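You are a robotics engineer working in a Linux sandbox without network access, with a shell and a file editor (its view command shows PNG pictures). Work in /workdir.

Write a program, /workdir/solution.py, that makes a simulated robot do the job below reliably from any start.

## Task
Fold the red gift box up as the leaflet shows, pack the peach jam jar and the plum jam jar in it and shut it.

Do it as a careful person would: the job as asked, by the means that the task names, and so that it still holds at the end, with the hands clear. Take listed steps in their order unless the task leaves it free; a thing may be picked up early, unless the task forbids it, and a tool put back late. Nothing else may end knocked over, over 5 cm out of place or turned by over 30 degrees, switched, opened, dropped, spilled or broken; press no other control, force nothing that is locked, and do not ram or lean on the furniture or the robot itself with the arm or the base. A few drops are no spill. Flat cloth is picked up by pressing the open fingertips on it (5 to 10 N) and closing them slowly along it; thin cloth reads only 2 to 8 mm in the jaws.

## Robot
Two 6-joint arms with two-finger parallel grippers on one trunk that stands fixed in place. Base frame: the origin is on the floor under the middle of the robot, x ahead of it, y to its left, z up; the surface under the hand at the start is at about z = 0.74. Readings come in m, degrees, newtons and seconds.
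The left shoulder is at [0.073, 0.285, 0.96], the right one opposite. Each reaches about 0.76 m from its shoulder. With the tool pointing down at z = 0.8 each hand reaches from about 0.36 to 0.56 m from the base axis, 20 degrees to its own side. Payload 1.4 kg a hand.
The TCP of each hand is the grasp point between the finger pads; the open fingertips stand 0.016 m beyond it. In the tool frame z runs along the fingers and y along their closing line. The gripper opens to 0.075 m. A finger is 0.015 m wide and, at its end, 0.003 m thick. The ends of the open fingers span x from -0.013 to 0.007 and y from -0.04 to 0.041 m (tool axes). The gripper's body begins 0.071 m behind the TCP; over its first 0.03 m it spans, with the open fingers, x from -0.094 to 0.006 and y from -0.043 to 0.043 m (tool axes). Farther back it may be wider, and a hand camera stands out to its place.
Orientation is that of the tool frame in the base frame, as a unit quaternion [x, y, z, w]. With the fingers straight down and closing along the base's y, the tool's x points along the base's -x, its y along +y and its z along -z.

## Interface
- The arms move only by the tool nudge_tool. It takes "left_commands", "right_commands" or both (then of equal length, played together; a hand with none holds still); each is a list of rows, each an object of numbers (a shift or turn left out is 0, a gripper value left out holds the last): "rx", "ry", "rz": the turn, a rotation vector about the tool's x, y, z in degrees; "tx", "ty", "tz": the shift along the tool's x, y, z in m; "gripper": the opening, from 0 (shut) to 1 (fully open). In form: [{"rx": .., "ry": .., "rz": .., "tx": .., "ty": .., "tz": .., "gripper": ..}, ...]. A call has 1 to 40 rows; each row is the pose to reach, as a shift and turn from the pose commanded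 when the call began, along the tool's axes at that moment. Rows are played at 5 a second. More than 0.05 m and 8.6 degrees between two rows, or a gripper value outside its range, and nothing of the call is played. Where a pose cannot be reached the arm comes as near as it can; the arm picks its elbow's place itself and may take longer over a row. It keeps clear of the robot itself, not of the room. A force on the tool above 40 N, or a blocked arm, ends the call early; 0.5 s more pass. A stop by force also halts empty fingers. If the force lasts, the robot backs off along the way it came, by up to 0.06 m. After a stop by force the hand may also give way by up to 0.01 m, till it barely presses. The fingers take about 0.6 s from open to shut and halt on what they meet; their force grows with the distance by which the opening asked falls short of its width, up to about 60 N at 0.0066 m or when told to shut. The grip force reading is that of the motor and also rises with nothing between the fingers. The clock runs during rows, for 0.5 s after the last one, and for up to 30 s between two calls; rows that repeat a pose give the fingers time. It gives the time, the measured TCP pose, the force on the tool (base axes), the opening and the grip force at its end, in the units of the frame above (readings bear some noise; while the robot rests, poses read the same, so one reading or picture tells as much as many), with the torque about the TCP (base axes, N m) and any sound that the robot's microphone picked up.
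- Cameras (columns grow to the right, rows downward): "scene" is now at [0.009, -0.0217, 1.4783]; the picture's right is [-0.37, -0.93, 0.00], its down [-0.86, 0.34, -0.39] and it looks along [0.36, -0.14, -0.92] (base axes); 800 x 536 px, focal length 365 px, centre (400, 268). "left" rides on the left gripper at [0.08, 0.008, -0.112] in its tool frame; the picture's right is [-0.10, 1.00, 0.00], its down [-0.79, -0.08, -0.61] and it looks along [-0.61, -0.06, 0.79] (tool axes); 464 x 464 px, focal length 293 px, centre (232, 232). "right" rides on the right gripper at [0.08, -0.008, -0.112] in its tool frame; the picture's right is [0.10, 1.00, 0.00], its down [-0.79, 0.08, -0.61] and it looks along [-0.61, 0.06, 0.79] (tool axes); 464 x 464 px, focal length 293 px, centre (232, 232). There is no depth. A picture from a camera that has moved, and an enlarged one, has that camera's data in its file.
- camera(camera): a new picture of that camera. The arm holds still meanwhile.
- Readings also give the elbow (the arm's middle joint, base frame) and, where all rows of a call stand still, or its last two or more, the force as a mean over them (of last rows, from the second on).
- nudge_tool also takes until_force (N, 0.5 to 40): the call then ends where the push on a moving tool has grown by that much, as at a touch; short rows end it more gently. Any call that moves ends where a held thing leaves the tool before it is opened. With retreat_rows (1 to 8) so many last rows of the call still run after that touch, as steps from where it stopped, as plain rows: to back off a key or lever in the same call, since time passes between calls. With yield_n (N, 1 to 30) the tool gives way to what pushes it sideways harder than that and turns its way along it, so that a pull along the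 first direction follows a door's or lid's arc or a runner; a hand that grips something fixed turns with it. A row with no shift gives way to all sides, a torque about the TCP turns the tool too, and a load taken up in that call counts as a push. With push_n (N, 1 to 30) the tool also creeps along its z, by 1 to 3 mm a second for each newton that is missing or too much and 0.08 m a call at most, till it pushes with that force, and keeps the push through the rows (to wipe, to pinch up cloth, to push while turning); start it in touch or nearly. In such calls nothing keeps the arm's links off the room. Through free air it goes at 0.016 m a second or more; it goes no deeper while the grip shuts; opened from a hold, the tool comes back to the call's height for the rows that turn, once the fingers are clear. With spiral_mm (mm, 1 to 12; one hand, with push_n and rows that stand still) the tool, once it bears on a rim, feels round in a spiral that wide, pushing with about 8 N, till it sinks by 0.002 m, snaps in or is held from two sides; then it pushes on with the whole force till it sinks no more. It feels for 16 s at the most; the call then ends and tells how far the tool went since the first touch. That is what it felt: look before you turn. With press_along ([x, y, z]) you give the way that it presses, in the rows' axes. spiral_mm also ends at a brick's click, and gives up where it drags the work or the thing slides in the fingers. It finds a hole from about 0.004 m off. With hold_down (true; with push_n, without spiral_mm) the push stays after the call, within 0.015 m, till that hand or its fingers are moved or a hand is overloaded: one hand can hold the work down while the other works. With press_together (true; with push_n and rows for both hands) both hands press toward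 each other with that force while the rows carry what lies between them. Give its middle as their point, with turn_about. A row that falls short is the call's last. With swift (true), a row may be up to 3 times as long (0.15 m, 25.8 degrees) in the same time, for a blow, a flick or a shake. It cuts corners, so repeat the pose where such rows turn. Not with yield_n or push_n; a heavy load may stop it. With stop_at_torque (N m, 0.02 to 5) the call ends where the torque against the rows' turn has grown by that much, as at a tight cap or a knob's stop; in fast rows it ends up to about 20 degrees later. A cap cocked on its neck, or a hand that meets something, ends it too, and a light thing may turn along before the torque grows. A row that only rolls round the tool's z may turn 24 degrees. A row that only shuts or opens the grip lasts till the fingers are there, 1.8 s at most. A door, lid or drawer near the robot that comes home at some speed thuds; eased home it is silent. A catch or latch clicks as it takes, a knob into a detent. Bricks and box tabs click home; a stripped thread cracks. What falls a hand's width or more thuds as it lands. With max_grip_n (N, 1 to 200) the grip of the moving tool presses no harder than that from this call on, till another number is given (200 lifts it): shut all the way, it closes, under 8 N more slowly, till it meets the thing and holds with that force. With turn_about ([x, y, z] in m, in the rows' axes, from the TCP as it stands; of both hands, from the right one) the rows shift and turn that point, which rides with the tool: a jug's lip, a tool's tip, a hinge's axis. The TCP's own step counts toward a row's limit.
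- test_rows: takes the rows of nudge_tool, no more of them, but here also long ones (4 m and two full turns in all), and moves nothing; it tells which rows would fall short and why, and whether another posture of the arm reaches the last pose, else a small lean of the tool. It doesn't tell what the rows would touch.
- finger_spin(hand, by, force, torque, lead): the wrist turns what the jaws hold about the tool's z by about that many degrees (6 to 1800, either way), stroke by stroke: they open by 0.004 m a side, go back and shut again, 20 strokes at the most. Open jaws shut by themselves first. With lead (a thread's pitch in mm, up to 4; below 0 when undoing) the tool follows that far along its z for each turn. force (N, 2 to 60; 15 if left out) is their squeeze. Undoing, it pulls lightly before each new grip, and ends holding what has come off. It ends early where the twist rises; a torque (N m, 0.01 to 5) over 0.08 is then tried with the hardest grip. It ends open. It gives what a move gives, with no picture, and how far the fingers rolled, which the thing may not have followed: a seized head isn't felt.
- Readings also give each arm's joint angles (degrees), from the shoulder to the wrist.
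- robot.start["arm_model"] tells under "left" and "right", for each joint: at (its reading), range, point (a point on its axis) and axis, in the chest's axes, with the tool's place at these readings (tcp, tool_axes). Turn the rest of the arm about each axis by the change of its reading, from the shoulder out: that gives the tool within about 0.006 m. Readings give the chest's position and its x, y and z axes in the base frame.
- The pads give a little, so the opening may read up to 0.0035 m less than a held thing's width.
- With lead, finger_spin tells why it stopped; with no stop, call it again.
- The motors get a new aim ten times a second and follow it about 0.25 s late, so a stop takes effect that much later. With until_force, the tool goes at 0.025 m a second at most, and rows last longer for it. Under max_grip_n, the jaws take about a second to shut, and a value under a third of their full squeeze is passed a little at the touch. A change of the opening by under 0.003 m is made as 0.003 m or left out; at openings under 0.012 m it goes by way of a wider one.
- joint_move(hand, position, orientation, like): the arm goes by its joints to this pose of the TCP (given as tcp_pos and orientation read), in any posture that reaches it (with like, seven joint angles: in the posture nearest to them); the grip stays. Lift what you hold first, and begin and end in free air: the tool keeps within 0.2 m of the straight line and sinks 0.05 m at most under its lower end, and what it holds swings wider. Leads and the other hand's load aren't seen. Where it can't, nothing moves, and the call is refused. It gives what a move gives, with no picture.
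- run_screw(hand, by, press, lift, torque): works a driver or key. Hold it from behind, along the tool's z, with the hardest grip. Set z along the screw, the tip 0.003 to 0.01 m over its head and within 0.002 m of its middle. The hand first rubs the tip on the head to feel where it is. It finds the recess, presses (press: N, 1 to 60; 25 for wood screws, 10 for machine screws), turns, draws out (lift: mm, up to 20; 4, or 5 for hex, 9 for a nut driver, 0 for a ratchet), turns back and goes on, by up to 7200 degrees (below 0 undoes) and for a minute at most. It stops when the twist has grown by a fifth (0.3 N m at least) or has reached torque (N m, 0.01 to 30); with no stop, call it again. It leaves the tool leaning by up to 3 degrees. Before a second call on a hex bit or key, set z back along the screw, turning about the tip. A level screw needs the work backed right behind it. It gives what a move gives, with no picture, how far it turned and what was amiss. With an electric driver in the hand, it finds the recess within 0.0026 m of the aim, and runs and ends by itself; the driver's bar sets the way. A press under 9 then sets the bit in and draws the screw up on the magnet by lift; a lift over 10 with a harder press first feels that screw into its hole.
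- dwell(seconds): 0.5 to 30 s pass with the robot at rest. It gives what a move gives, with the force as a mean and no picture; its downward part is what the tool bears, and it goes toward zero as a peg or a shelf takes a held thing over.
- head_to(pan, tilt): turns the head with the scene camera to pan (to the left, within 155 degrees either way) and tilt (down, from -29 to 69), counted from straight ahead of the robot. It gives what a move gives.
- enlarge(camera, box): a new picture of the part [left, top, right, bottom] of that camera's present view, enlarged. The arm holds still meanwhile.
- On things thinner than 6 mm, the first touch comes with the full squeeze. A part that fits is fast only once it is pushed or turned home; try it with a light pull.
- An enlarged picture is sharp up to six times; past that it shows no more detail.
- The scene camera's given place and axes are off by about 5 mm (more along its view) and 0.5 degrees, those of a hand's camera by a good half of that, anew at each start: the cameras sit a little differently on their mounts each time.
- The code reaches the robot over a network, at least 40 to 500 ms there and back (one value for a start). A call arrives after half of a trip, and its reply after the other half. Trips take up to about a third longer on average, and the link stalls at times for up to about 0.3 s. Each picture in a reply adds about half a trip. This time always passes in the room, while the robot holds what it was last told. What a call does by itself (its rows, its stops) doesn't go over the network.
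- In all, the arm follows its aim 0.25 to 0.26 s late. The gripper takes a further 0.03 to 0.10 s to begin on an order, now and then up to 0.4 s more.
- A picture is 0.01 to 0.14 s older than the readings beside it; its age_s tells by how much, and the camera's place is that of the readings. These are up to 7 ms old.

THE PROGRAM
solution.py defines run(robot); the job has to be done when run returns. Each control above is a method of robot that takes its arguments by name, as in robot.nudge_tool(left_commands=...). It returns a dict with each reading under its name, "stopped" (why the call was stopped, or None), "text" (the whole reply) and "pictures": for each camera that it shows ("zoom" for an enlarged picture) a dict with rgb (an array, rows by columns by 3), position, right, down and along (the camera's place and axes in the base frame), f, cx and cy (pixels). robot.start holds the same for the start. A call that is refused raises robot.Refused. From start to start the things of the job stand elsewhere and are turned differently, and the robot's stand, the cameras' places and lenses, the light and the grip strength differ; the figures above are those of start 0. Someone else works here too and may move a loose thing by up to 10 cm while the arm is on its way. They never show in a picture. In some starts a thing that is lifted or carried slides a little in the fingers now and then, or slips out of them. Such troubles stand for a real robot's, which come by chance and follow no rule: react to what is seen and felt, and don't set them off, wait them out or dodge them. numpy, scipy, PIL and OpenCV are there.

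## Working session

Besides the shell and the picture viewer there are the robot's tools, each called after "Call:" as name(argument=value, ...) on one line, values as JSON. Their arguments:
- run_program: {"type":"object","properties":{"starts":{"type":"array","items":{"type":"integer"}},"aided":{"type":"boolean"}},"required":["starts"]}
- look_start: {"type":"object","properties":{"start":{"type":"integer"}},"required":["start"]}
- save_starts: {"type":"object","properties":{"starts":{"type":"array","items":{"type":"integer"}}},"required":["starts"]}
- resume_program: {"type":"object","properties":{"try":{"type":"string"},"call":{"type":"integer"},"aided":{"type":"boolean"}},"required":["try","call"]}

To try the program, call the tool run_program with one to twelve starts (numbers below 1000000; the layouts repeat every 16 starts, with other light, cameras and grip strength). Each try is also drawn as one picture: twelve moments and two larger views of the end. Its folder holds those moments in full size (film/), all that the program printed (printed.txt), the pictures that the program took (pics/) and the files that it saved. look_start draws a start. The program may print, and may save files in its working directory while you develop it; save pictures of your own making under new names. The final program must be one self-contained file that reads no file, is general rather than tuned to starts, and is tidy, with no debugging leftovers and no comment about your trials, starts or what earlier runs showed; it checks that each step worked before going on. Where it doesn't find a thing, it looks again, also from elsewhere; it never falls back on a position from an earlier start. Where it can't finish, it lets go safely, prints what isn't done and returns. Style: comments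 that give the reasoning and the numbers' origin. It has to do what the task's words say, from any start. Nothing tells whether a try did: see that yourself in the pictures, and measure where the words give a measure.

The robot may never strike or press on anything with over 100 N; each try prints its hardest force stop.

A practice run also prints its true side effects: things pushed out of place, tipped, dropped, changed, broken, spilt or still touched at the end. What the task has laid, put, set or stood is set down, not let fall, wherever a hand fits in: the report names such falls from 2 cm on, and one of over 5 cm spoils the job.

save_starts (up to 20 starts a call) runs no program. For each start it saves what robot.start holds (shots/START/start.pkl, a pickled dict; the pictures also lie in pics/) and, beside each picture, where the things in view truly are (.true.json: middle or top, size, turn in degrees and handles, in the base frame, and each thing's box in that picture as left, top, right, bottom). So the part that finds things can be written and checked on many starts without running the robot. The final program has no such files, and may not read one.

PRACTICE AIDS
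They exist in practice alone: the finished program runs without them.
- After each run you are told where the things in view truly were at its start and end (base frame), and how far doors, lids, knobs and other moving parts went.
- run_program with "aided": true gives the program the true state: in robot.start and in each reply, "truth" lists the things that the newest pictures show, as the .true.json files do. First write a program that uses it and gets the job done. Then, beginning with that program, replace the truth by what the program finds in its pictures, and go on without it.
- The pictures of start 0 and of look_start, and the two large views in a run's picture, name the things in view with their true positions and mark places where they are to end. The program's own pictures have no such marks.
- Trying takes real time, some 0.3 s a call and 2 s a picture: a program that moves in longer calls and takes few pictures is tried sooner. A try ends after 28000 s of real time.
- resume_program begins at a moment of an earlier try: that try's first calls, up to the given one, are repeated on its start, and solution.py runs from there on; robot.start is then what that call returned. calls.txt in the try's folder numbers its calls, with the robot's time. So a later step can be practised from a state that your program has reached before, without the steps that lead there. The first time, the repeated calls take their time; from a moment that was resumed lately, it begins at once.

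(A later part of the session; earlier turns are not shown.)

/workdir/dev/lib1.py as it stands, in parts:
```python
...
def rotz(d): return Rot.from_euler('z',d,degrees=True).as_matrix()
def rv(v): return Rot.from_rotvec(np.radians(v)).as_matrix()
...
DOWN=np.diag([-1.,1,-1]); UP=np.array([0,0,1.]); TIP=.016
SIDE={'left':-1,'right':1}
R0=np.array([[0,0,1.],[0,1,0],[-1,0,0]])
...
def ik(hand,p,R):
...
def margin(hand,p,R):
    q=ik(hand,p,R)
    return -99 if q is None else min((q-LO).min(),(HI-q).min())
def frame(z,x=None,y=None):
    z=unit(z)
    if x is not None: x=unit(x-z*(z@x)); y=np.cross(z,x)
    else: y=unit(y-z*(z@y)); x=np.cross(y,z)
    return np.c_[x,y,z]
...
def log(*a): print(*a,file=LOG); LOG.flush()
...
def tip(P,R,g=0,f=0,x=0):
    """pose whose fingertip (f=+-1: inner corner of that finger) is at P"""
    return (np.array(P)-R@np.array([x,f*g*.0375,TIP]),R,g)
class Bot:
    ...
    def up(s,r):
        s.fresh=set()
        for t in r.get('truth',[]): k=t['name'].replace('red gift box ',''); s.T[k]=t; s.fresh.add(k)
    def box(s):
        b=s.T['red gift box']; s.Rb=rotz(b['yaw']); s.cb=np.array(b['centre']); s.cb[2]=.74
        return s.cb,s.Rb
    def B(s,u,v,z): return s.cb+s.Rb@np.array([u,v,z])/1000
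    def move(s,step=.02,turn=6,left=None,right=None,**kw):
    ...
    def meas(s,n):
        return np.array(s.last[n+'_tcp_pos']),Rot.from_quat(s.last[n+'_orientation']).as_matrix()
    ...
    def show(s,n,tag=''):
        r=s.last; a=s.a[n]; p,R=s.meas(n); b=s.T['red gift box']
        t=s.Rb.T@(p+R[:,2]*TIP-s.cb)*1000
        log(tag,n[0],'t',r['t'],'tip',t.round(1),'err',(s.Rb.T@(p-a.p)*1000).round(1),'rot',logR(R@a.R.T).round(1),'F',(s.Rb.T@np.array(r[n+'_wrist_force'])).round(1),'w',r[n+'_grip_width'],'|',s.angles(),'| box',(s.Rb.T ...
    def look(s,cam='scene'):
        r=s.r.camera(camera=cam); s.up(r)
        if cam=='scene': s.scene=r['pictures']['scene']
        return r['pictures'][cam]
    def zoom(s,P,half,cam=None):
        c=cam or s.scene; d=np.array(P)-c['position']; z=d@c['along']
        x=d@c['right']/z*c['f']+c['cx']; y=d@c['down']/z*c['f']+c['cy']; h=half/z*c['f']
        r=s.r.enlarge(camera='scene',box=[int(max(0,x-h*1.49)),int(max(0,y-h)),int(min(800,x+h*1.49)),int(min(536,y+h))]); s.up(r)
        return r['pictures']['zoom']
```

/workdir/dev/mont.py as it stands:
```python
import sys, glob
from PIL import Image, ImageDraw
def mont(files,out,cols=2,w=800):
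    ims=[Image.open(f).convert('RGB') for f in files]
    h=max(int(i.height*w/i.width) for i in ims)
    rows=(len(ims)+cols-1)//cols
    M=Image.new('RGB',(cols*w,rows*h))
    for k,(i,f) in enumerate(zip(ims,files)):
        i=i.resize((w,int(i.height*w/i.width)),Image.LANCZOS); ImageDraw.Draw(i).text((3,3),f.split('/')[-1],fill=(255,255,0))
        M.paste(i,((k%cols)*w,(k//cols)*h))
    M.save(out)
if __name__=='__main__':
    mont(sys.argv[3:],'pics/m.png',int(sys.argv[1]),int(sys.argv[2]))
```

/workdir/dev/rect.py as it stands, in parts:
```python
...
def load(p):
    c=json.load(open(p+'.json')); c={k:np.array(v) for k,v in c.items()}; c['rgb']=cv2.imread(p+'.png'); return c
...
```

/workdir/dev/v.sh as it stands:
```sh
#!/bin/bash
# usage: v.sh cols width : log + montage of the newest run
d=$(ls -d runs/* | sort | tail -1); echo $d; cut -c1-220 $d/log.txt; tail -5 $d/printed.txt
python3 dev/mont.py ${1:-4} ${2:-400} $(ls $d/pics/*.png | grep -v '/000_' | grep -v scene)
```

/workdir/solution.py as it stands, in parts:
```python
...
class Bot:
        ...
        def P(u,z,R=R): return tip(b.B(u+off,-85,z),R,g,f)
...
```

```bash
cd /workdir
cat >> dev/lib1.py <<'EOF'
def e2(th): return np.array([np.cos(np.radians(th)),np.sin(np.radians(th))])
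class Flap:
    """2D helper: hinge point H (world), outward unit o, second axis n (world)"""
    def __init__(s,b,hand,H,o,R,x,n=UP):
        s.b,s.hand,s.H,s.o,s.R,s.n=b,hand,H,o,R,n; s.ax=np.cross(o,n); s.R0=frame(-n,x=x)
    def pose(s,q,a):
        return tip(s.H+(s.o*q[0]+s.n*q[1])/1000,rv(-s.ax*a)@s.R0)
    def at(s,th,a,d=12,press=0):
        f=e2(90-a)
        if th<90-a: q=e2(th)*(s.R-press)-f*d+e2(-a)*4.5
        else: q=e2(th)*(s.R-d)+e2(th-90)*4.5
        return s.pose(q,a)
    def go(s,w,**k): return s.b.move(**{s.hand:w},**k)
    def pick(s,top=32,dl=20):
        b=s.b; P=lambda r,z: s.pose((s.R+3+r,z-1.5),0)
        s.go([P(14,60),P(10,8)],step=.03); zp=None
        for z in np.arange(4,-14,-2):
            s.go([P(10,z)]); zm=b.meas(s.hand)[0][2]*1000
            if zp is not None and zp-zm<.7 and z<=2: break
            zp=zm
        zc=z+3
        s.go([P(10,zc),P(-7,zc),P(-7,zc-6),P(-dl,zc-3)],step=.003); b.show(s.hand,'pressed')
        w=[]
        for p in np.arange(5,top+1,5):
            c,n=e2(p); w.append(P((s.R-dl)*c-s.R,zc+3+(s.R-dl*.4)*n))
        s.go(w); b.show(s.hand,'carried')
        s.go([P(15,s.R*.6)]); b.show(s.hand,'off')
    def fold(s,th0,th1,a0=15,a1=30,d=12):
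        d0=min(d,s.R*np.sin(np.radians(th0))-2)
        p=s.at(th0,a0,d0,-12); s.go([(p[0]+s.n*.05,p[1],0),p],step=.03)
        w=[]
        for th in np.linspace(th0,th1,int((th1-th0)/6)+2):
            a=np.interp(th,[th0,70,110,170],[a0,a1,a1*.5,0])
            w.append(s.at(th,a,d0 if th<60 else d,np.interp(th,[30,60],[8,0])))
        s.go(w+[w[-1]]); s.b.show(s.hand,f'fold {th1}')
        return w
    def leave(s,w,th):
        w=[s.at(t,10,12) for t in np.arange(th,100,-10)]+[s.pose((10,s.R+15),10),s.pose((s.R+15,s.R+15),10)]
        s.go(w); s.b.show(s.hand,'rest')
EOF
cat > dev/e5.py <<'EOF'
def run(robot):
    b=Bot(robot); b.box(); U,V=b.Rb[:,0],b.Rb[:,1]
    robot.head_to(pan=-10,tilt=60); b.look()
    RL=rv(V*-25)@frame(-UP,x=-V)
    b.move(left=[tip(b.B(-60,-85,150),RL),tip(b.B(-60,-85,15),RL)],step=.04)
    b.move(left=[tip(b.B(-66,-88,-30),RL)]); b.show('left'); b.box()
    F=Flap(b,'right',b.B(90,-85,1.5),U,52,-V)
    F.go([F.pose((70,120),0)],step=.04)
    F.pick(); now=lambda k:b.T[k]['now']
    for th in (60,90,110,130,150,175):
        w=F.fold(min(now('right front ear'),80),th)
        if th==175: b.zoom(b.B(80,-85,0),.08)
        F.leave(w,th)
        if th in(90,175):
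            for i in range(2):
                r=robot.dwell(seconds=20); b.last=r; b.up(r); b.show('right','dwell')
    # the side wall by its far edge
    b.move(left=[tip(b.B(-66,-88,30),RL),tip(b.B(20,0,30),RL),tip(b.B(20,0,10),RL)]); b.move(left=[tip(b.B(14,-3,-30),RL)]); b.box()
    F=Flap(b,'right',b.B(168,0,1.5),U,67,-V)
    F.pick(); b.look('right')
    for th in (60,90,120):
        w=F.fold(min(now('right inner wall')+now('right wall top')+now('right outer wall'),80),th); b.look('right')
        F.leave(w,th)
    b.look()
EOF
cat dev/lib1.py dev/e5.py > solution.py
```

```text
(no output)
```

Call:
run_program(starts=[2], aided=true)

```text
start 2: the program ran to its end; ended at 189 s after 64 calls; force stops 0; side effects: jam box is still touched; picture: runs/008_start2/film.png
truly, at the start (base frame, m): red gift box middle [0.408, -0.059, 0.741], turned -94.0 degrees; peach jam jar middle [0.488, 0.273, 0.761], turned -65.0 degrees; red gift box inside top [0.412, -0.059, 0.743], turned -94.0 degrees; plum jam jar middle [0.243, -0.339, 0.761], turned -74.0 degrees; red gift box right front ear middle [0.312, -0.168, 0.741], turned to -0.0 degrees (shut 90.0, open 0.0); red gift box right wall top middle [0.397, -0.223, 0.741], turned to 0.0 degrees (shut 90.0, open 0.0); red gift box right inner wall middle [0.395, -0.26, 0.741], turned to 0.0 degrees (shut 90.0, open 0.0); red gift box right outer wall middle [0.4, -0.186, 0.741], turned to -0.0 degrees (shut 90.0, open 0.0); red gift box right back ear middle [0.489, -0.179, 0.741], turned to 0.0 degrees (shut 90.0, open 0.0); red gift box front wall middle [0.318, -0.053, 0.741], turned to 0.0 degrees (shut 90.0, open 0.0); red gift box back wall middle [0.498, -0.064, 0.741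], turned to -0.0 degrees (shut 90.0, open 0.0); red gift box right lid wing middle [0.58, -0.177, 0.741], turned to 0.0 degrees (shut 90.0, open 0.0); red gift box left front ear middle [0.326, 0.062, 0.741], turned to -0.0 degrees (shut 90.0, open 0.0); red gift box lid middle [0.587, -0.07, 0.741], turned to -0.0 degrees (shut 90.0, open 0.0); red gift box left outer wall middle [0.416, 0.069, 0.741], turned to -0.0 degrees (shut 90.0, open 0.0); red gift box left back ear middle [0.504, 0.051, 0.741], turned to 0.0 degrees (shut 90.0, open 0.0)
truly, at the end (base frame, m): red gift box middle [0.409, -0.063, 0.741], turned -94.0 degrees; peach jam jar middle [0.488, 0.273, 0.761], turned -65.0 degrees; red gift box inside top [0.413, -0.063, 0.743], turned -94.0 degrees; plum jam jar middle [0.243, -0.339, 0.761], turned -74.0 degrees; red gift box back wall middle [0.499, -0.069, 0.741], turned to 0.0 degrees (shut 90.0, open 0.0); red gift box front wall middle [0.319, -0.057, 0.742], turned to 0.0 degrees (shut 90.0, open 0.0); red gift box right inner wall middle [0.396, -0.264, 0.742], turned to 0.1 degrees (shut 90.0, open 0.0); red gift box right outer wall middle [0.4, -0.19, 0.742], turned to 0.0 degrees (shut 90.0, open 0.0); red gift box right front ear middle [0.314, -0.147, 0.767], turned to 88.8 degrees (shut 90.0, open 0.0); red gift box right wall top middle [0.398, -0.227, 0.742], turned to -0.1 degrees (shut 90.0, open 0.0); red gift box left outer wall middle [0.417, 0.064, 0.742], turned to 0.0 degrees (shut 90.0, open 0.0); red gift box right back ear middle [0.49, -0.183, 0.742], turned to 0.0 degrees (shut 90.0, open 0.0); red gift box left back ear middle [0.505, 0.046, 0.742], turned to 0.0 degrees (shut 90.0, open 0.0); red gift box left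 front ear middle [0.327, 0.058, 0.742], turned to 0.0 degrees (shut 90.0, open 0.0); red gift box left wall top middle [0.419, 0.102, 0.742], turned to -0.0 degrees (shut 90.0, open 0.0); red gift box lid middle [0.588, -0.074, 0.741], turned to -0.0 degrees (shut 90.0, open 0.0)
truly, parts that move: red gift box right front ear turns from 90 (shut) to 0 (open) degrees: -0 at the start, -0 to 166.3 on the way, 88.8 at the end; red gift box right wall top turns from 90 (shut) to 0 (open) degrees: 0 at the start, -0.1 to 6.9 on the way, -0.1 at the end; red gift box right inner wall turns from 90 (shut) to 0 (open) degrees: 0 at the start, 0 to 6.6 on the way, 0.1 at the end; red gift box right outer wall turns from 90 (shut) to 0 (open) degrees: -0 at the start, -0 to 4.9 on the way, 0 at the end; red gift box right back ear turns from 90 (shut) to 0 (open) degrees: 0 at the start, 0 to 0 on the way, 0 at the end; red gift box front wall turns from 90 (shut) to 0 (open) degrees: 0 at the start, 0 to 0 on the way, 0 at the end; red gift box back wall turns from 90 (shut) to 0 (open) degrees: -0 at the start, -0 to -0 on the way, 0 at the end; red gift box right lid wing turns from 90 (shut) to 0 (open) degrees: 0 at the start, 0 to 0 on the way, 0 at the end
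```

```bash
cd /workdir; dev/v.sh 3 500 | sed 's/rot \[[^]]*\]//; s/ w 0[.0-9]*//'
```

```text
runs/008_start2
 l t 6.0 tip [-57.9 -83.9   4.4] err [ 7.1  4.3 33.9]  F [-4.8 -1.  15.1] |  | box [0. 0. 2.] -94.0 0
pressed r t 17.1 tip [144.4 -85.6  -1. ] err [18.2 -0.5  5. ]  F [ 3.1 -0.4  4.1] |  | box [1. 0. 2.] -94.0 0
carried r t 18.9 tip [138.7 -86.3  18.1] err [16.9 -1.2 -3.9]  F [ 2.6 -0.5 -0.6] | rfe=20 | box [1. 0. 2.] -94.0 0
off r t 20.1 tip [161.1 -83.5  30.3] err [ 0.9  1.5 -0.9]  F [-0.8  0.7 -0.1] | rfe=4 | box [1. 0. 2.] -94.0 0
fold 60 r t 24.8 tip [116.1 -84.5  34.4] err [1.7 0.4 0.6]  F [-0.1  0.2  0.6] | rfe=5 | box [1. 0. 2.] -94.0 0
rest r t 26.6 tip [156.5 -84.2  68.9] err [-0.5  0.9  0.4]  F [ 0.2 -0.2 -0.7] | rfe=5 | box [1. 0. 2.] -94.0 0
fold 90 r t 31.9 tip [100.2 -89.5  38.7] err [ 5.5 -4.2 -2.7]  F [ 0.8 -0.1 -0.2] | rfe=79 | box [1. 0. 2.] -94.0 0
rest r t 33.7 tip [157.5 -84.6  67.3] err [ 0.4  0.4 -1.2]  F [ 0.   1.2 -1.4] | rfe=38 | box [1. 0. 2.] -94.0 0
dwell r t 54.2 tip [157.8 -85.   67.4] err [ 0.7 -0.  -1.1]  F [-0.1  0.9 -0.4] | rfe=38 | box [2. 0. 2.] -94.0 0
dwell r t 74.8 tip [157.8 -85.4  67.5] err [ 0.8 -0.4 -1. ]  F [-0.5  1.   0.2] | rfe=38 | box [2. 0. 2.] -94.0 0
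fold 110 r t 79.3 tip [ 86.4 -86.8  39.9] err [ 5.6 -1.8 -0.7]  F [ 1.2 -0.9  0.4] | rfe=99 | box [2. 0. 2.] -94.0 0
rest r t 81.2 tip [156.8 -85.4  68.3] err [-0.2 -0.5 -0.2]  F [-0.7  0.4 -0.6] | rfe=50 | box [2. 0. 2.] -94.0 0
fold 130 r t 86.2 tip [ 70.8 -86.8  35.1] err [ 2.8 -1.7  0.1]  F [0.4 0.4 1.1] | rfe=122 | box [2. 0. 2.] -94.0 0
rest r t 88.3 tip [157.3 -85.1  66.4] err [ 0.3 -0.1 -2.1]  F [-0.1  1.  -0.5] | rfe=62 | box [2. 0. 2.] -94.0 0
fold 150 r t 93.8 tip [ 61.  -86.1  27.1] err [ 3.4 -1.1  1.7]  F [-0.3  0.6  0.9] | rfe=141 | box [3. 0. 2.] -94.0 0
rest r t 96.4 tip [157.7 -83.7  67.5] err [ 0.6  1.3 -1. ]  F [ 0.1  0.9 -0.3] | rfe=73 | box [3. 0. 2.] -94.0 0
fold 175 r t 102.6 tip [ 51.  -86.   12.5] err [ 0.6 -0.9  3. ]  F [ 1.1 -0.5  0.3] | rfe=166 | box [3. 0. 2.] -94.0 0
rest r t 106.0 tip [157.5 -84.3  66.9] err [ 0.4  0.7 -1.6]  F [-0.6  1.3 -0.2] | rfe=89 | box [3. 0. 2.] -94.0 0
dwell r t 126.6 tip [157.6 -84.6  66.8] err [ 0.5  0.4 -1.7]  F [-1.   0.9  0.1] | rfe=89 | box [3. 0. 2.] -94.0 0
dwell r t 147.1 tip [157.7 -84.8  66.8] err [ 0.6  0.2 -1.7]  F [-0.1 -0.1  0. ] | rfe=89 | box [4. 1. 2.] -94.0 0
pressed r t 161.9 tip [234.9   0.4  -0.9] err [16.1  0.3  5.1]  F [ 3.6 -0.7  2.6] | rfe=89 | box [0. 0. 1.] -94.0 0
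carried r t 163.6 tip [230.3   0.2  27.9] err [17.6  0.2 -1.6]  F [ 4.7  0.2 -0.1] | rfe=89 riw=7 row=5 rwt=7 | box [0. 0. 1.] -94.0 0
off r t 164.8 tip [253.7   0.4  38.2] err [ 0.6  0.4 -2. ]  F [-0.6 -0.  -0.8] | rfe=89 | box [0. 0. 1.] -94.0 0
fold 60 r t 169.8 tip [201.2   1.   48.3] err [1.3 1.  1.5]  F [ 0.4 -1.2  0.1] | rfe=89 | box [0. 0. 1.] -94.0 0
rest r t 171.9 tip [250.5  -0.6  83.8] err [ 0.5 -0.6  0.3]  F [-0.8  0.6 -0.8] | rfe=89 | box [-0.  1.  1.] -94.0 0
fold 90 r t 177.7 tip [173.5  -1.4  55.1] err [ 1.  -1.4 -1.4]  F [ 0.7  0.6 -0.6] | rfe=89 | box [1. 1. 1.] -94.0 0
rest r t 179.7 tip [249.4  -0.1  84.2] err [-0.6 -0.1  0.7]  F [ 0.2 -0.9  1.1] | rfe=89 | box [1. 1. 1.] -94.0 0
fold 120 r t 186.5 tip [145.8   0.4  52.2] err [1.5 0.4 0.8]  F [ 0.5  0.  -0.7] | rfe=89 | box [1. 1. 1.] -94.0 0
rest r t 188.7 tip [250.5  -0.9  83.4] err [ 0.5 -0.8 -0.1]  F [-0.4  1.3  0.1] | rfe=89 | box [1. 1. 1.] -94.0 0
```

View /workdir/pics/m.png

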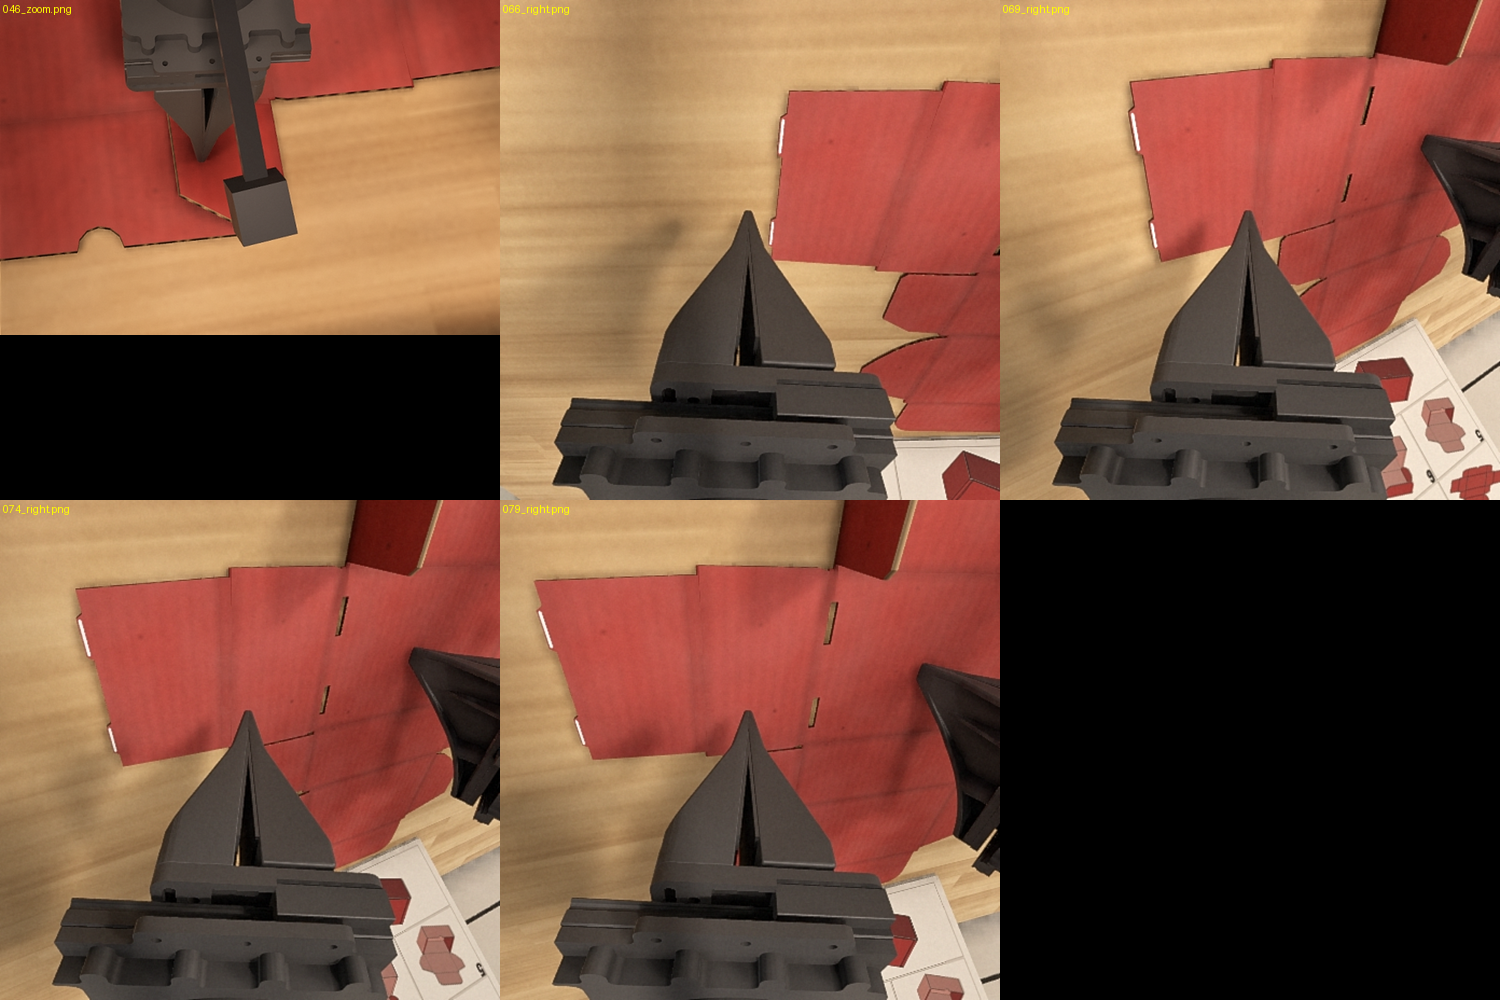

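```bash
cd /workdir
cat > dev/top.py <<'EOF'
import pickle, numpy as np, cv2
tiles=[]
S=330
for s in range(16):
    c=pickle.load(open(f'shots/{s}/start.pkl','rb'))['pictures']['scene']
    y,x=np.meshgrid(np.arange(.75*S,-.75*S,-1)/S, np.arange(.95*S,0.05*S,-1)/S)
    P=np.stack([x,y,0*x+.74],-1)-c['position']
    z=P@c['along']; mx=(P@c['right'])/z*c['f']+c['cx']; my=(P@c['down'])/z*c['f']+c['cy']
    im=cv2.remap(np.ascontiguousarray(c['rgb'][...,::-1]),mx.astype('f4'),my.astype('f4'),cv2.INTER_LINEAR)
    for X in np.arange(.1,.95,.1):
        r=int((.95-X)*S); im[r,::4]=(255,255,0); cv2.putText(im,f'{X:.1f}',(0,r),0,.4,(0,255,255))
    for Y in np.arange(-.6,.61,.2): im[::4,int((.75-Y)*S)]=(255,255,0)
    cv2.putText(im,str(s),(30,20),0,.7,(0,0,255),2)
    tiles.append(im)
cv2.imwrite('pics/m.png',np.vstack([np.hstack(tiles[i*4:i*4+4]) for i in range(4)]))
EOF
python3 dev/top.py
```

```text
(no output)
```

View /workdir/pics/m.png

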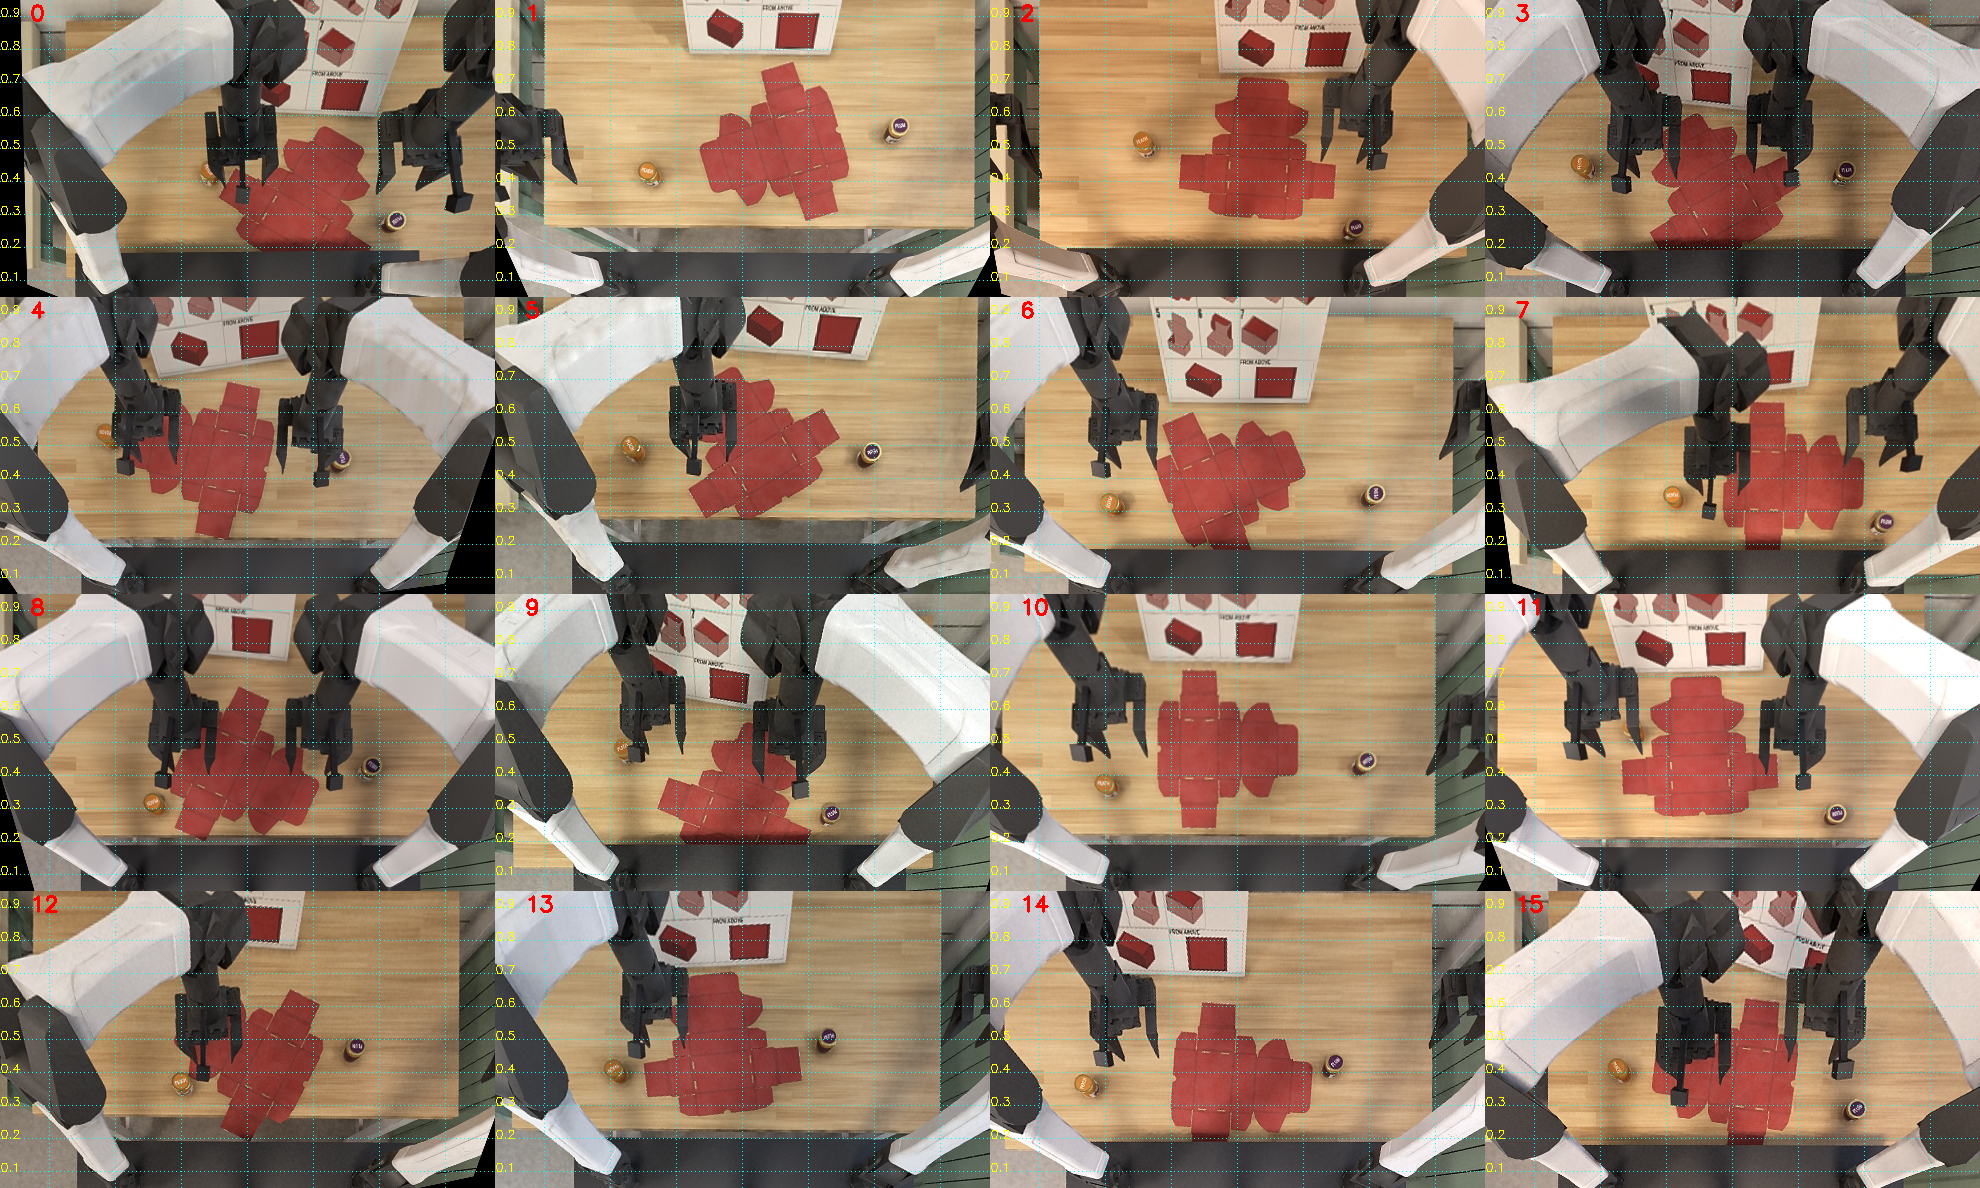

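```bash
cd /workdir
cat >> dev/lib1.py <<'EOF'
def fk(hand,q):
    s=SIDE[hand]; q=np.radians(q); a2=q[1]; a3=a2+q[2]-np.pi/2; ph=a3+q[3]
    r=.02+.264*np.sin(a2)+.245*np.cos(a3)+.06*np.sin(a3)+.0739*np.cos(ph)
    h=.264*np.cos(a2)-.245*np.sin(a3)+.06*np.cos(a3)-.0739*np.sin(ph)
    az=s*q[0]; R=Rot.from_euler('Z',az).as_matrix()@Rot.from_euler('YZX',[ph,s*(np.pi/2-q[4]),s*q[5]]).as_matrix()@R0
    W=np.array([.06+r*np.cos(az),-.3*s+r*np.sin(az),.96+h])
    return W+R@np.array([.044,0,.1664]),R
def jpath(hand,a,p,R,g,n=None):
    q0=ik(hand,a.p,a.R); q1=ik(hand,p,R); n=n or int(np.abs(q1-q0).max()/4)+1
    return [(*fk(hand,q0+(q1-q0)*i/n),g) for i in range(1,n+1)]
PARK={'left':(np.array([.27,.47,.97]),rotz(20)@DOWN),'right':(np.array([.27,-.47,.97]),rotz(-20)@DOWN)}
EOF
cat > dev/e6.py <<'EOF'
def run(robot):
    b=Bot(robot); b.box(); U,V=b.Rb[:,0],b.Rb[:,1]
    b.move(**{n:jpath(n,b.a[n],*PARK[n],1) for n in PARK},step=.045,turn=8)
    robot.head_to(pan=0,tilt=60); D=[]
    D.append(('scene',b.look(),None))
    for u,v,h in ((0,80,.25),(-140,0,.1),(140,0,.1),(0,-60,.1),(0,210,.11)): D.append(('zoom',b.zoom(b.B(u,v,0),h),None))
    rng=np.random.default_rng(1)
    for n in ('right','left'):
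        a=b.a[n]; k=0
        while k<22:
            T=b.B(rng.uniform(-150,150),rng.uniform(-100,150),rng.uniform(70,140))
            az=rng.uniform(-180,180); R=rv(np.r_[e2(az),0]*rng.uniform(0,55))@rotz(rng.uniform(-100,100))@DOWN
            p=T-R[:,2]*TIP
            if margin(n,p,R)<6: continue
            w=jpath(n,a,p,R,1)
            pts=np.array([[0,.04,.016],[0,-.04,.016],[.1,0,-.12],[-.094,.06,-.07],[-.094,-.06,-.07],[-.044,0,-.2]])
            P=np.concatenate([x[0]+pts@x[1].T for x in w])
            if P[:,2].min()<.79 or P[:,0].min()<.2 or P[:,0].max()>.6: continue
            cam=p+R@[.08,0,-.112]; d=R@[-.45,0,.89]
            if d[2]>-.5: continue
            hit=b.Rb.T@(cam+d*(.74-cam[2])/d[2]-b.cb)
            if np.hypot(hit[0],hit[1]-.05)>.13: continue
            k+=1; r=b.move(**{n:w+[w[-1]]},step=.045,turn=8); b.show(n)
            D.append((n,b.look(n),{x:y for x,y in r.items() if x not in('pictures','truth')},a.p.copy(),a.R.copy()))
        b.move(**{n:jpath(n,a,*PARK[n],1)},step=.045,turn=8)
    pickle.dump((D,b.T),open('data.pkl','wb'))
EOF
cat dev/lib1.py dev/e6.py > solution.py; python3 - <<'EOF'
import os; os.chdir('/tmp')
exec(open('/workdir/dev/lib1.py').read())
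for n in PARK:
    q=np.array([20,30,70,40,70,33.]); print(ik(n,*fk(n,q)), ik(n,*PARK[n]))
EOF
```

```text
[20. 30. 70. 40. 70. 33.] [-36.3616   8.7374  97.4401  73.8225  90.     -16.3616]
[20. 30. 70. 40. 70. 33.] [-36.3616   8.7374  97.4401  73.8225  90.     -16.3616]
```

Call:
run_program(starts=[2,13,10], aided=true)

```text
start 2: the program ran to its end; ended at 207 s after 99 calls; force stops 0; side effects: none; picture: runs/009_start2/film.png
truly, at the start (base frame, m): red gift box middle [0.408, -0.059, 0.741], turned -94.0 degrees; peach jam jar middle [0.488, 0.273, 0.761], turned -65.0 degrees; red gift box inside top [0.412, -0.059, 0.743], turned -94.0 degrees; plum jam jar middle [0.243, -0.339, 0.761], turned -74.0 degrees; red gift box right front ear middle [0.312, -0.168, 0.741], turned to -0.0 degrees (shut 90.0, open 0.0); red gift box right wall top middle [0.397, -0.223, 0.741], turned to 0.0 degrees (shut 90.0, open 0.0); red gift box right inner wall middle [0.395, -0.26, 0.741], turned to 0.0 degrees (shut 90.0, open 0.0); red gift box right outer wall middle [0.4, -0.186, 0.741], turned to -0.0 degrees (shut 90.0, open 0.0); red gift box right back ear middle [0.489, -0.179, 0.741], turned to 0.0 degrees (shut 90.0, open 0.0); red gift box front wall middle [0.318, -0.053, 0.741], turned to 0.0 degrees (shut 90.0, open 0.0); red gift box back wall middle [0.498, -0.064, 0.741], turned to -0.0 degrees (shut 90.0, open 0.0); red gift box right lid wing middle [0.58, -0.177, 0.741], turned to 0.0 degrees (shut 90.0, open 0.0); red gift box left front ear middle [0.326, 0.062, 0.741], turned to -0.0 degrees (shut 90.0, open 0.0); red gift box lid middle [0.587, -0.07, 0.741], turned to -0.0 degrees (shut 90.0, open 0.0); red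 gift box left outer wall middle [0.416, 0.069, 0.741], turned to -0.0 degrees (shut 90.0, open 0.0); red gift box left back ear middle [0.504, 0.051, 0.741], turned to 0.0 degrees (shut 90.0, open 0.0)
truly, at the end (base frame, m): red gift box middle [0.408, -0.059, 0.741], turned -94.0 degrees; peach jam jar middle [0.488, 0.273, 0.761], turned -65.0 degrees; red gift box inside top [0.412, -0.059, 0.743], turned -94.0 degrees; plum jam jar middle [0.243, -0.339, 0.761], turned -74.0 degrees; red gift box right inner wall middle [0.395, -0.26, 0.741], turned to 0.0 degrees (shut 90.0, open 0.0); red gift box right wall top middle [0.397, -0.223, 0.741], turned to 0.0 degrees (shut 90.0, open 0.0); red gift box right front ear middle [0.312, -0.168, 0.741], turned to -0.0 degrees (shut 90.0, open 0.0); red gift box right outer wall middle [0.4, -0.186, 0.741], turned to -0.0 degrees (shut 90.0, open 0.0); red gift box left inner wall middle [0.42, 0.143, 0.741], turned to 0.0 degrees (shut 90.0, open 0.0); red gift box right back ear middle [0.489, -0.179, 0.741], turned to 0.0 degrees (shut 90.0, open 0.0)
truly, parts that move: red gift box right front ear turns from 90 (shut) to 0 (open) degrees: -0 at the start, -0 to -0 on the way, -0 at the end; red gift box right wall top turns from 90 (shut) to 0 (open) degrees: 0 at the start, 0 to 0 on the way, 0 at the end; red gift box right inner wall turns from 90 (shut) to 0 (open) degrees: 0 at the start, 0 to 0 on the way, 0 at the end; red gift box right outer wall turns from 90 (shut) to 0 (open) degrees: -0 at the start, -0 to -0 on the way, -0 at the end; red gift box right back ear turns from 90 (shut) to 0 (open) degrees: 0 at the start, 0 to 0 on the way, 0 at the end; red gift box front wall turns from 90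 (shut) to 0 (open) degrees: 0 at the start, 0 to 0 on the way, 0 at the end; red gift box back wall turns from 90 (shut) to 0 (open) degrees: -0 at the start, -0 to -0 on the way, -0 at the end; red gift box right lid wing turns from 90 (shut) to 0 (open) degrees: 0 at the start, 0 to 0 on the way, 0 at the end

start 13: the program ran to its end; ended at 191 s after 98 calls; force stops 0; side effects: none; picture: runs/009_start13/film.png
truly, at the start (base frame, m): red gift box middle [0.393, 0.063, 0.741], turned -83.0 degrees; peach jam jar middle [0.379, 0.373, 0.761], turned 123.0 degrees; red gift box inside top [0.397, 0.063, 0.743], turned -83.0 degrees; plum jam jar middle [0.475, -0.242, 0.761], turned 105.0 degrees; red gift box left outer wall middle [0.378, 0.19, 0.741], turned to -0.0 degrees (shut 90.0, open 0.0); red gift box left wall top middle [0.374, 0.227, 0.741], turned to 0.0 degrees (shut 90.0, open 0.0); red gift box left front ear middle [0.291, 0.167, 0.741], turned to -0.0 degrees (shut 90.0, open 0.0); red gift box left inner wall middle [0.37, 0.263, 0.741], turned to 0.0 degrees (shut 90.0, open 0.0); red gift box left back ear middle [0.468, 0.188, 0.741], turned to 0.0 degrees (shut 90.0, open 0.0); red gift box front wall middle [0.303, 0.053, 0.741], turned to 0.0 degrees (shut 90.0, open 0.0); red gift box back wall middle [0.483, 0.073, 0.741], turned to -0.0 degrees (shut 90.0, open 0.0); red gift box left lid wing middle [0.559, 0.19, 0.741], turned to 0.0 degrees (shut 90.0, open 0.0); red gift box right front ear middle [0.318, -0.062, 0.741], turned to -0.0 degrees (shut 90.0, open 0.0); red gift box lid middle [0.571, 0.084, 0.741], turned to -0.0 degrees (shut 90.0, open 0.0); red gift box right outer wall middle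 [0.408, -0.064, 0.741], turned to -0.0 degrees (shut 90.0, open 0.0); red gift box right back ear middle [0.495, -0.041, 0.741], turned to 0.0 degrees (shut 90.0, open 0.0)
truly, at the end (base frame, m): red gift box middle [0.393, 0.063, 0.741], turned -83.0 degrees; peach jam jar middle [0.379, 0.373, 0.761], turned 123.0 degrees; red gift box inside top [0.397, 0.063, 0.743], turned -83.0 degrees; plum jam jar middle [0.475, -0.242, 0.761], turned 105.0 degrees; red gift box left inner wall middle [0.37, 0.263, 0.741], turned to 0.0 degrees (shut 90.0, open 0.0); red gift box left wall top middle [0.374, 0.227, 0.741], turned to 0.0 degrees (shut 90.0, open 0.0); red gift box left outer wall middle [0.378, 0.19, 0.741], turned to -0.0 degrees (shut 90.0, open 0.0); red gift box left front ear middle [0.291, 0.167, 0.741], turned to -0.0 degrees (shut 90.0, open 0.0); red gift box left back ear middle [0.468, 0.188, 0.741], turned to 0.0 degrees (shut 90.0, open 0.0); red gift box right inner wall middle [0.416, -0.137, 0.741], turned to 0.0 degrees (shut 90.0, open 0.0)
truly, parts that move: red gift box left outer wall turns from 90 (shut) to 0 (open) degrees: -0 at the start, -0 to -0 on the way, -0 at the end; red gift box left wall top turns from 90 (shut) to 0 (open) degrees: 0 at the start, 0 to 0 on the way, 0 at the end; red gift box left front ear turns from 90 (shut) to 0 (open) degrees: -0 at the start, -0 to -0 on the way, -0 at the end; red gift box left inner wall turns from 90 (shut) to 0 (open) degrees: 0 at the start, 0 to 0 on the way, 0 at the end; red gift box left back ear turns from 90 (shut) to 0 (open) degrees: 0 at the start, 0 to 0 on the way, 0 at the end; red gift box front wall turns from 90 (shut) to 0 (open) degrees: 0 at the start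, 0 to 0 on the way, 0 at the end; red gift box back wall turns from 90 (shut) to 0 (open) degrees: -0 at the start, -0 to -0 on the way, -0 at the end; red gift box left lid wing turns from 90 (shut) to 0 (open) degrees: 0 at the start, 0 to 0 on the way, 0 at the end

start 10: the program ran to its end; ended at 196 s after 99 calls; force stops 0; side effects: none; picture: runs/009_start10/film.png
truly, at the start (base frame, m): red gift box middle [0.473, 0.114, 0.741], turned 180.0 degrees; peach jam jar middle [0.351, 0.377, 0.761], turned -92.0 degrees; red gift box inside top [0.473, 0.11, 0.743], turned 180.0 degrees; plum jam jar middle [0.421, -0.369, 0.761], turned 124.0 degrees; red gift box right front ear middle [0.358, 0.203, 0.741], turned to -0.0 degrees (shut 90.0, open 0.0); red gift box right wall top middle [0.308, 0.115, 0.741], turned to 0.0 degrees (shut 90.0, open 0.0); red gift box right outer wall middle [0.346, 0.114, 0.741], turned to -0.0 degrees (shut 90.0, open 0.0); red gift box right inner wall middle [0.271, 0.115, 0.741], turned to 0.0 degrees (shut 90.0, open 0.0); red gift box front wall middle [0.473, 0.204, 0.741], turned to 0.0 degrees (shut 90.0, open 0.0); red gift box right back ear middle [0.358, 0.025, 0.741], turned to 0.0 degrees (shut 90.0, open 0.0); red gift box back wall middle [0.473, 0.023, 0.741], turned to -0.0 degrees (shut 90.0, open 0.0); red gift box left front ear middle [0.588, 0.203, 0.741], turned to -0.0 degrees (shut 90.0, open 0.0); red gift box right lid wing middle [0.365, -0.065, 0.741], turned to 0.0 degrees (shut 90.0, open 0.0); red gift box left outer wall middle [0.601, 0.113, 0.741], turned to -0.0 degrees (shut 90.0, open 0.0); red gift box lid middle [0.472, -0.066, 0.741], turned to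 -0.0 degrees (shut 90.0, open 0.0); red gift box left back ear middle [0.588, 0.024, 0.741], turned to 0.0 degrees (shut 90.0, open 0.0)
truly, at the end (base frame, m): red gift box middle [0.473, 0.114, 0.741], turned 180.0 degrees; peach jam jar middle [0.351, 0.377, 0.761], turned -92.0 degrees; red gift box inside top [0.473, 0.11, 0.743], turned 180.0 degrees; plum jam jar middle [0.421, -0.369, 0.761], turned 124.0 degrees; red gift box right front ear middle [0.358, 0.203, 0.741], turned to -0.0 degrees (shut 90.0, open 0.0); red gift box front wall middle [0.473, 0.204, 0.741], turned to 0.0 degrees (shut 90.0, open 0.0); red gift box right inner wall middle [0.271, 0.115, 0.741], turned to 0.0 degrees (shut 90.0, open 0.0); red gift box right wall top middle [0.308, 0.115, 0.741], turned to 0.0 degrees (shut 90.0, open 0.0); red gift box right outer wall middle [0.346, 0.114, 0.741], turned to -0.0 degrees (shut 90.0, open 0.0); red gift box tuck flap middle [0.472, -0.151, 0.741], turned to -0.0 degrees (shut 90.0, open 0.0)
truly, parts that move: red gift box right front ear turns from 90 (shut) to 0 (open) degrees: -0 at the start, -0 to -0 on the way, -0 at the end; red gift box right wall top turns from 90 (shut) to 0 (open) degrees: 0 at the start, 0 to 0 on the way, 0 at the end; red gift box right outer wall turns from 90 (shut) to 0 (open) degrees: -0 at the start, -0 to -0 on the way, -0 at the end; red gift box right inner wall turns from 90 (shut) to 0 (open) degrees: 0 at the start, 0 to 0 on the way, 0 at the end; red gift box front wall turns from 90 (shut) to 0 (open) degrees: 0 at the start, 0 to 0 on the way, 0 at the end; red gift box right back ear turns from 90 (shut) to 0 (open) degrees: 0 at the start, 0 to 0 on the way, 0 at the end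; red gift box back wall turns from 90 (shut) to 0 (open) degrees: -0 at the start, -0 to -0 on the way, -0 at the end; red gift box left front ear turns from 90 (shut) to 0 (open) degrees: -0 at the start, -0 to -0 on the way, -0 at the end
```

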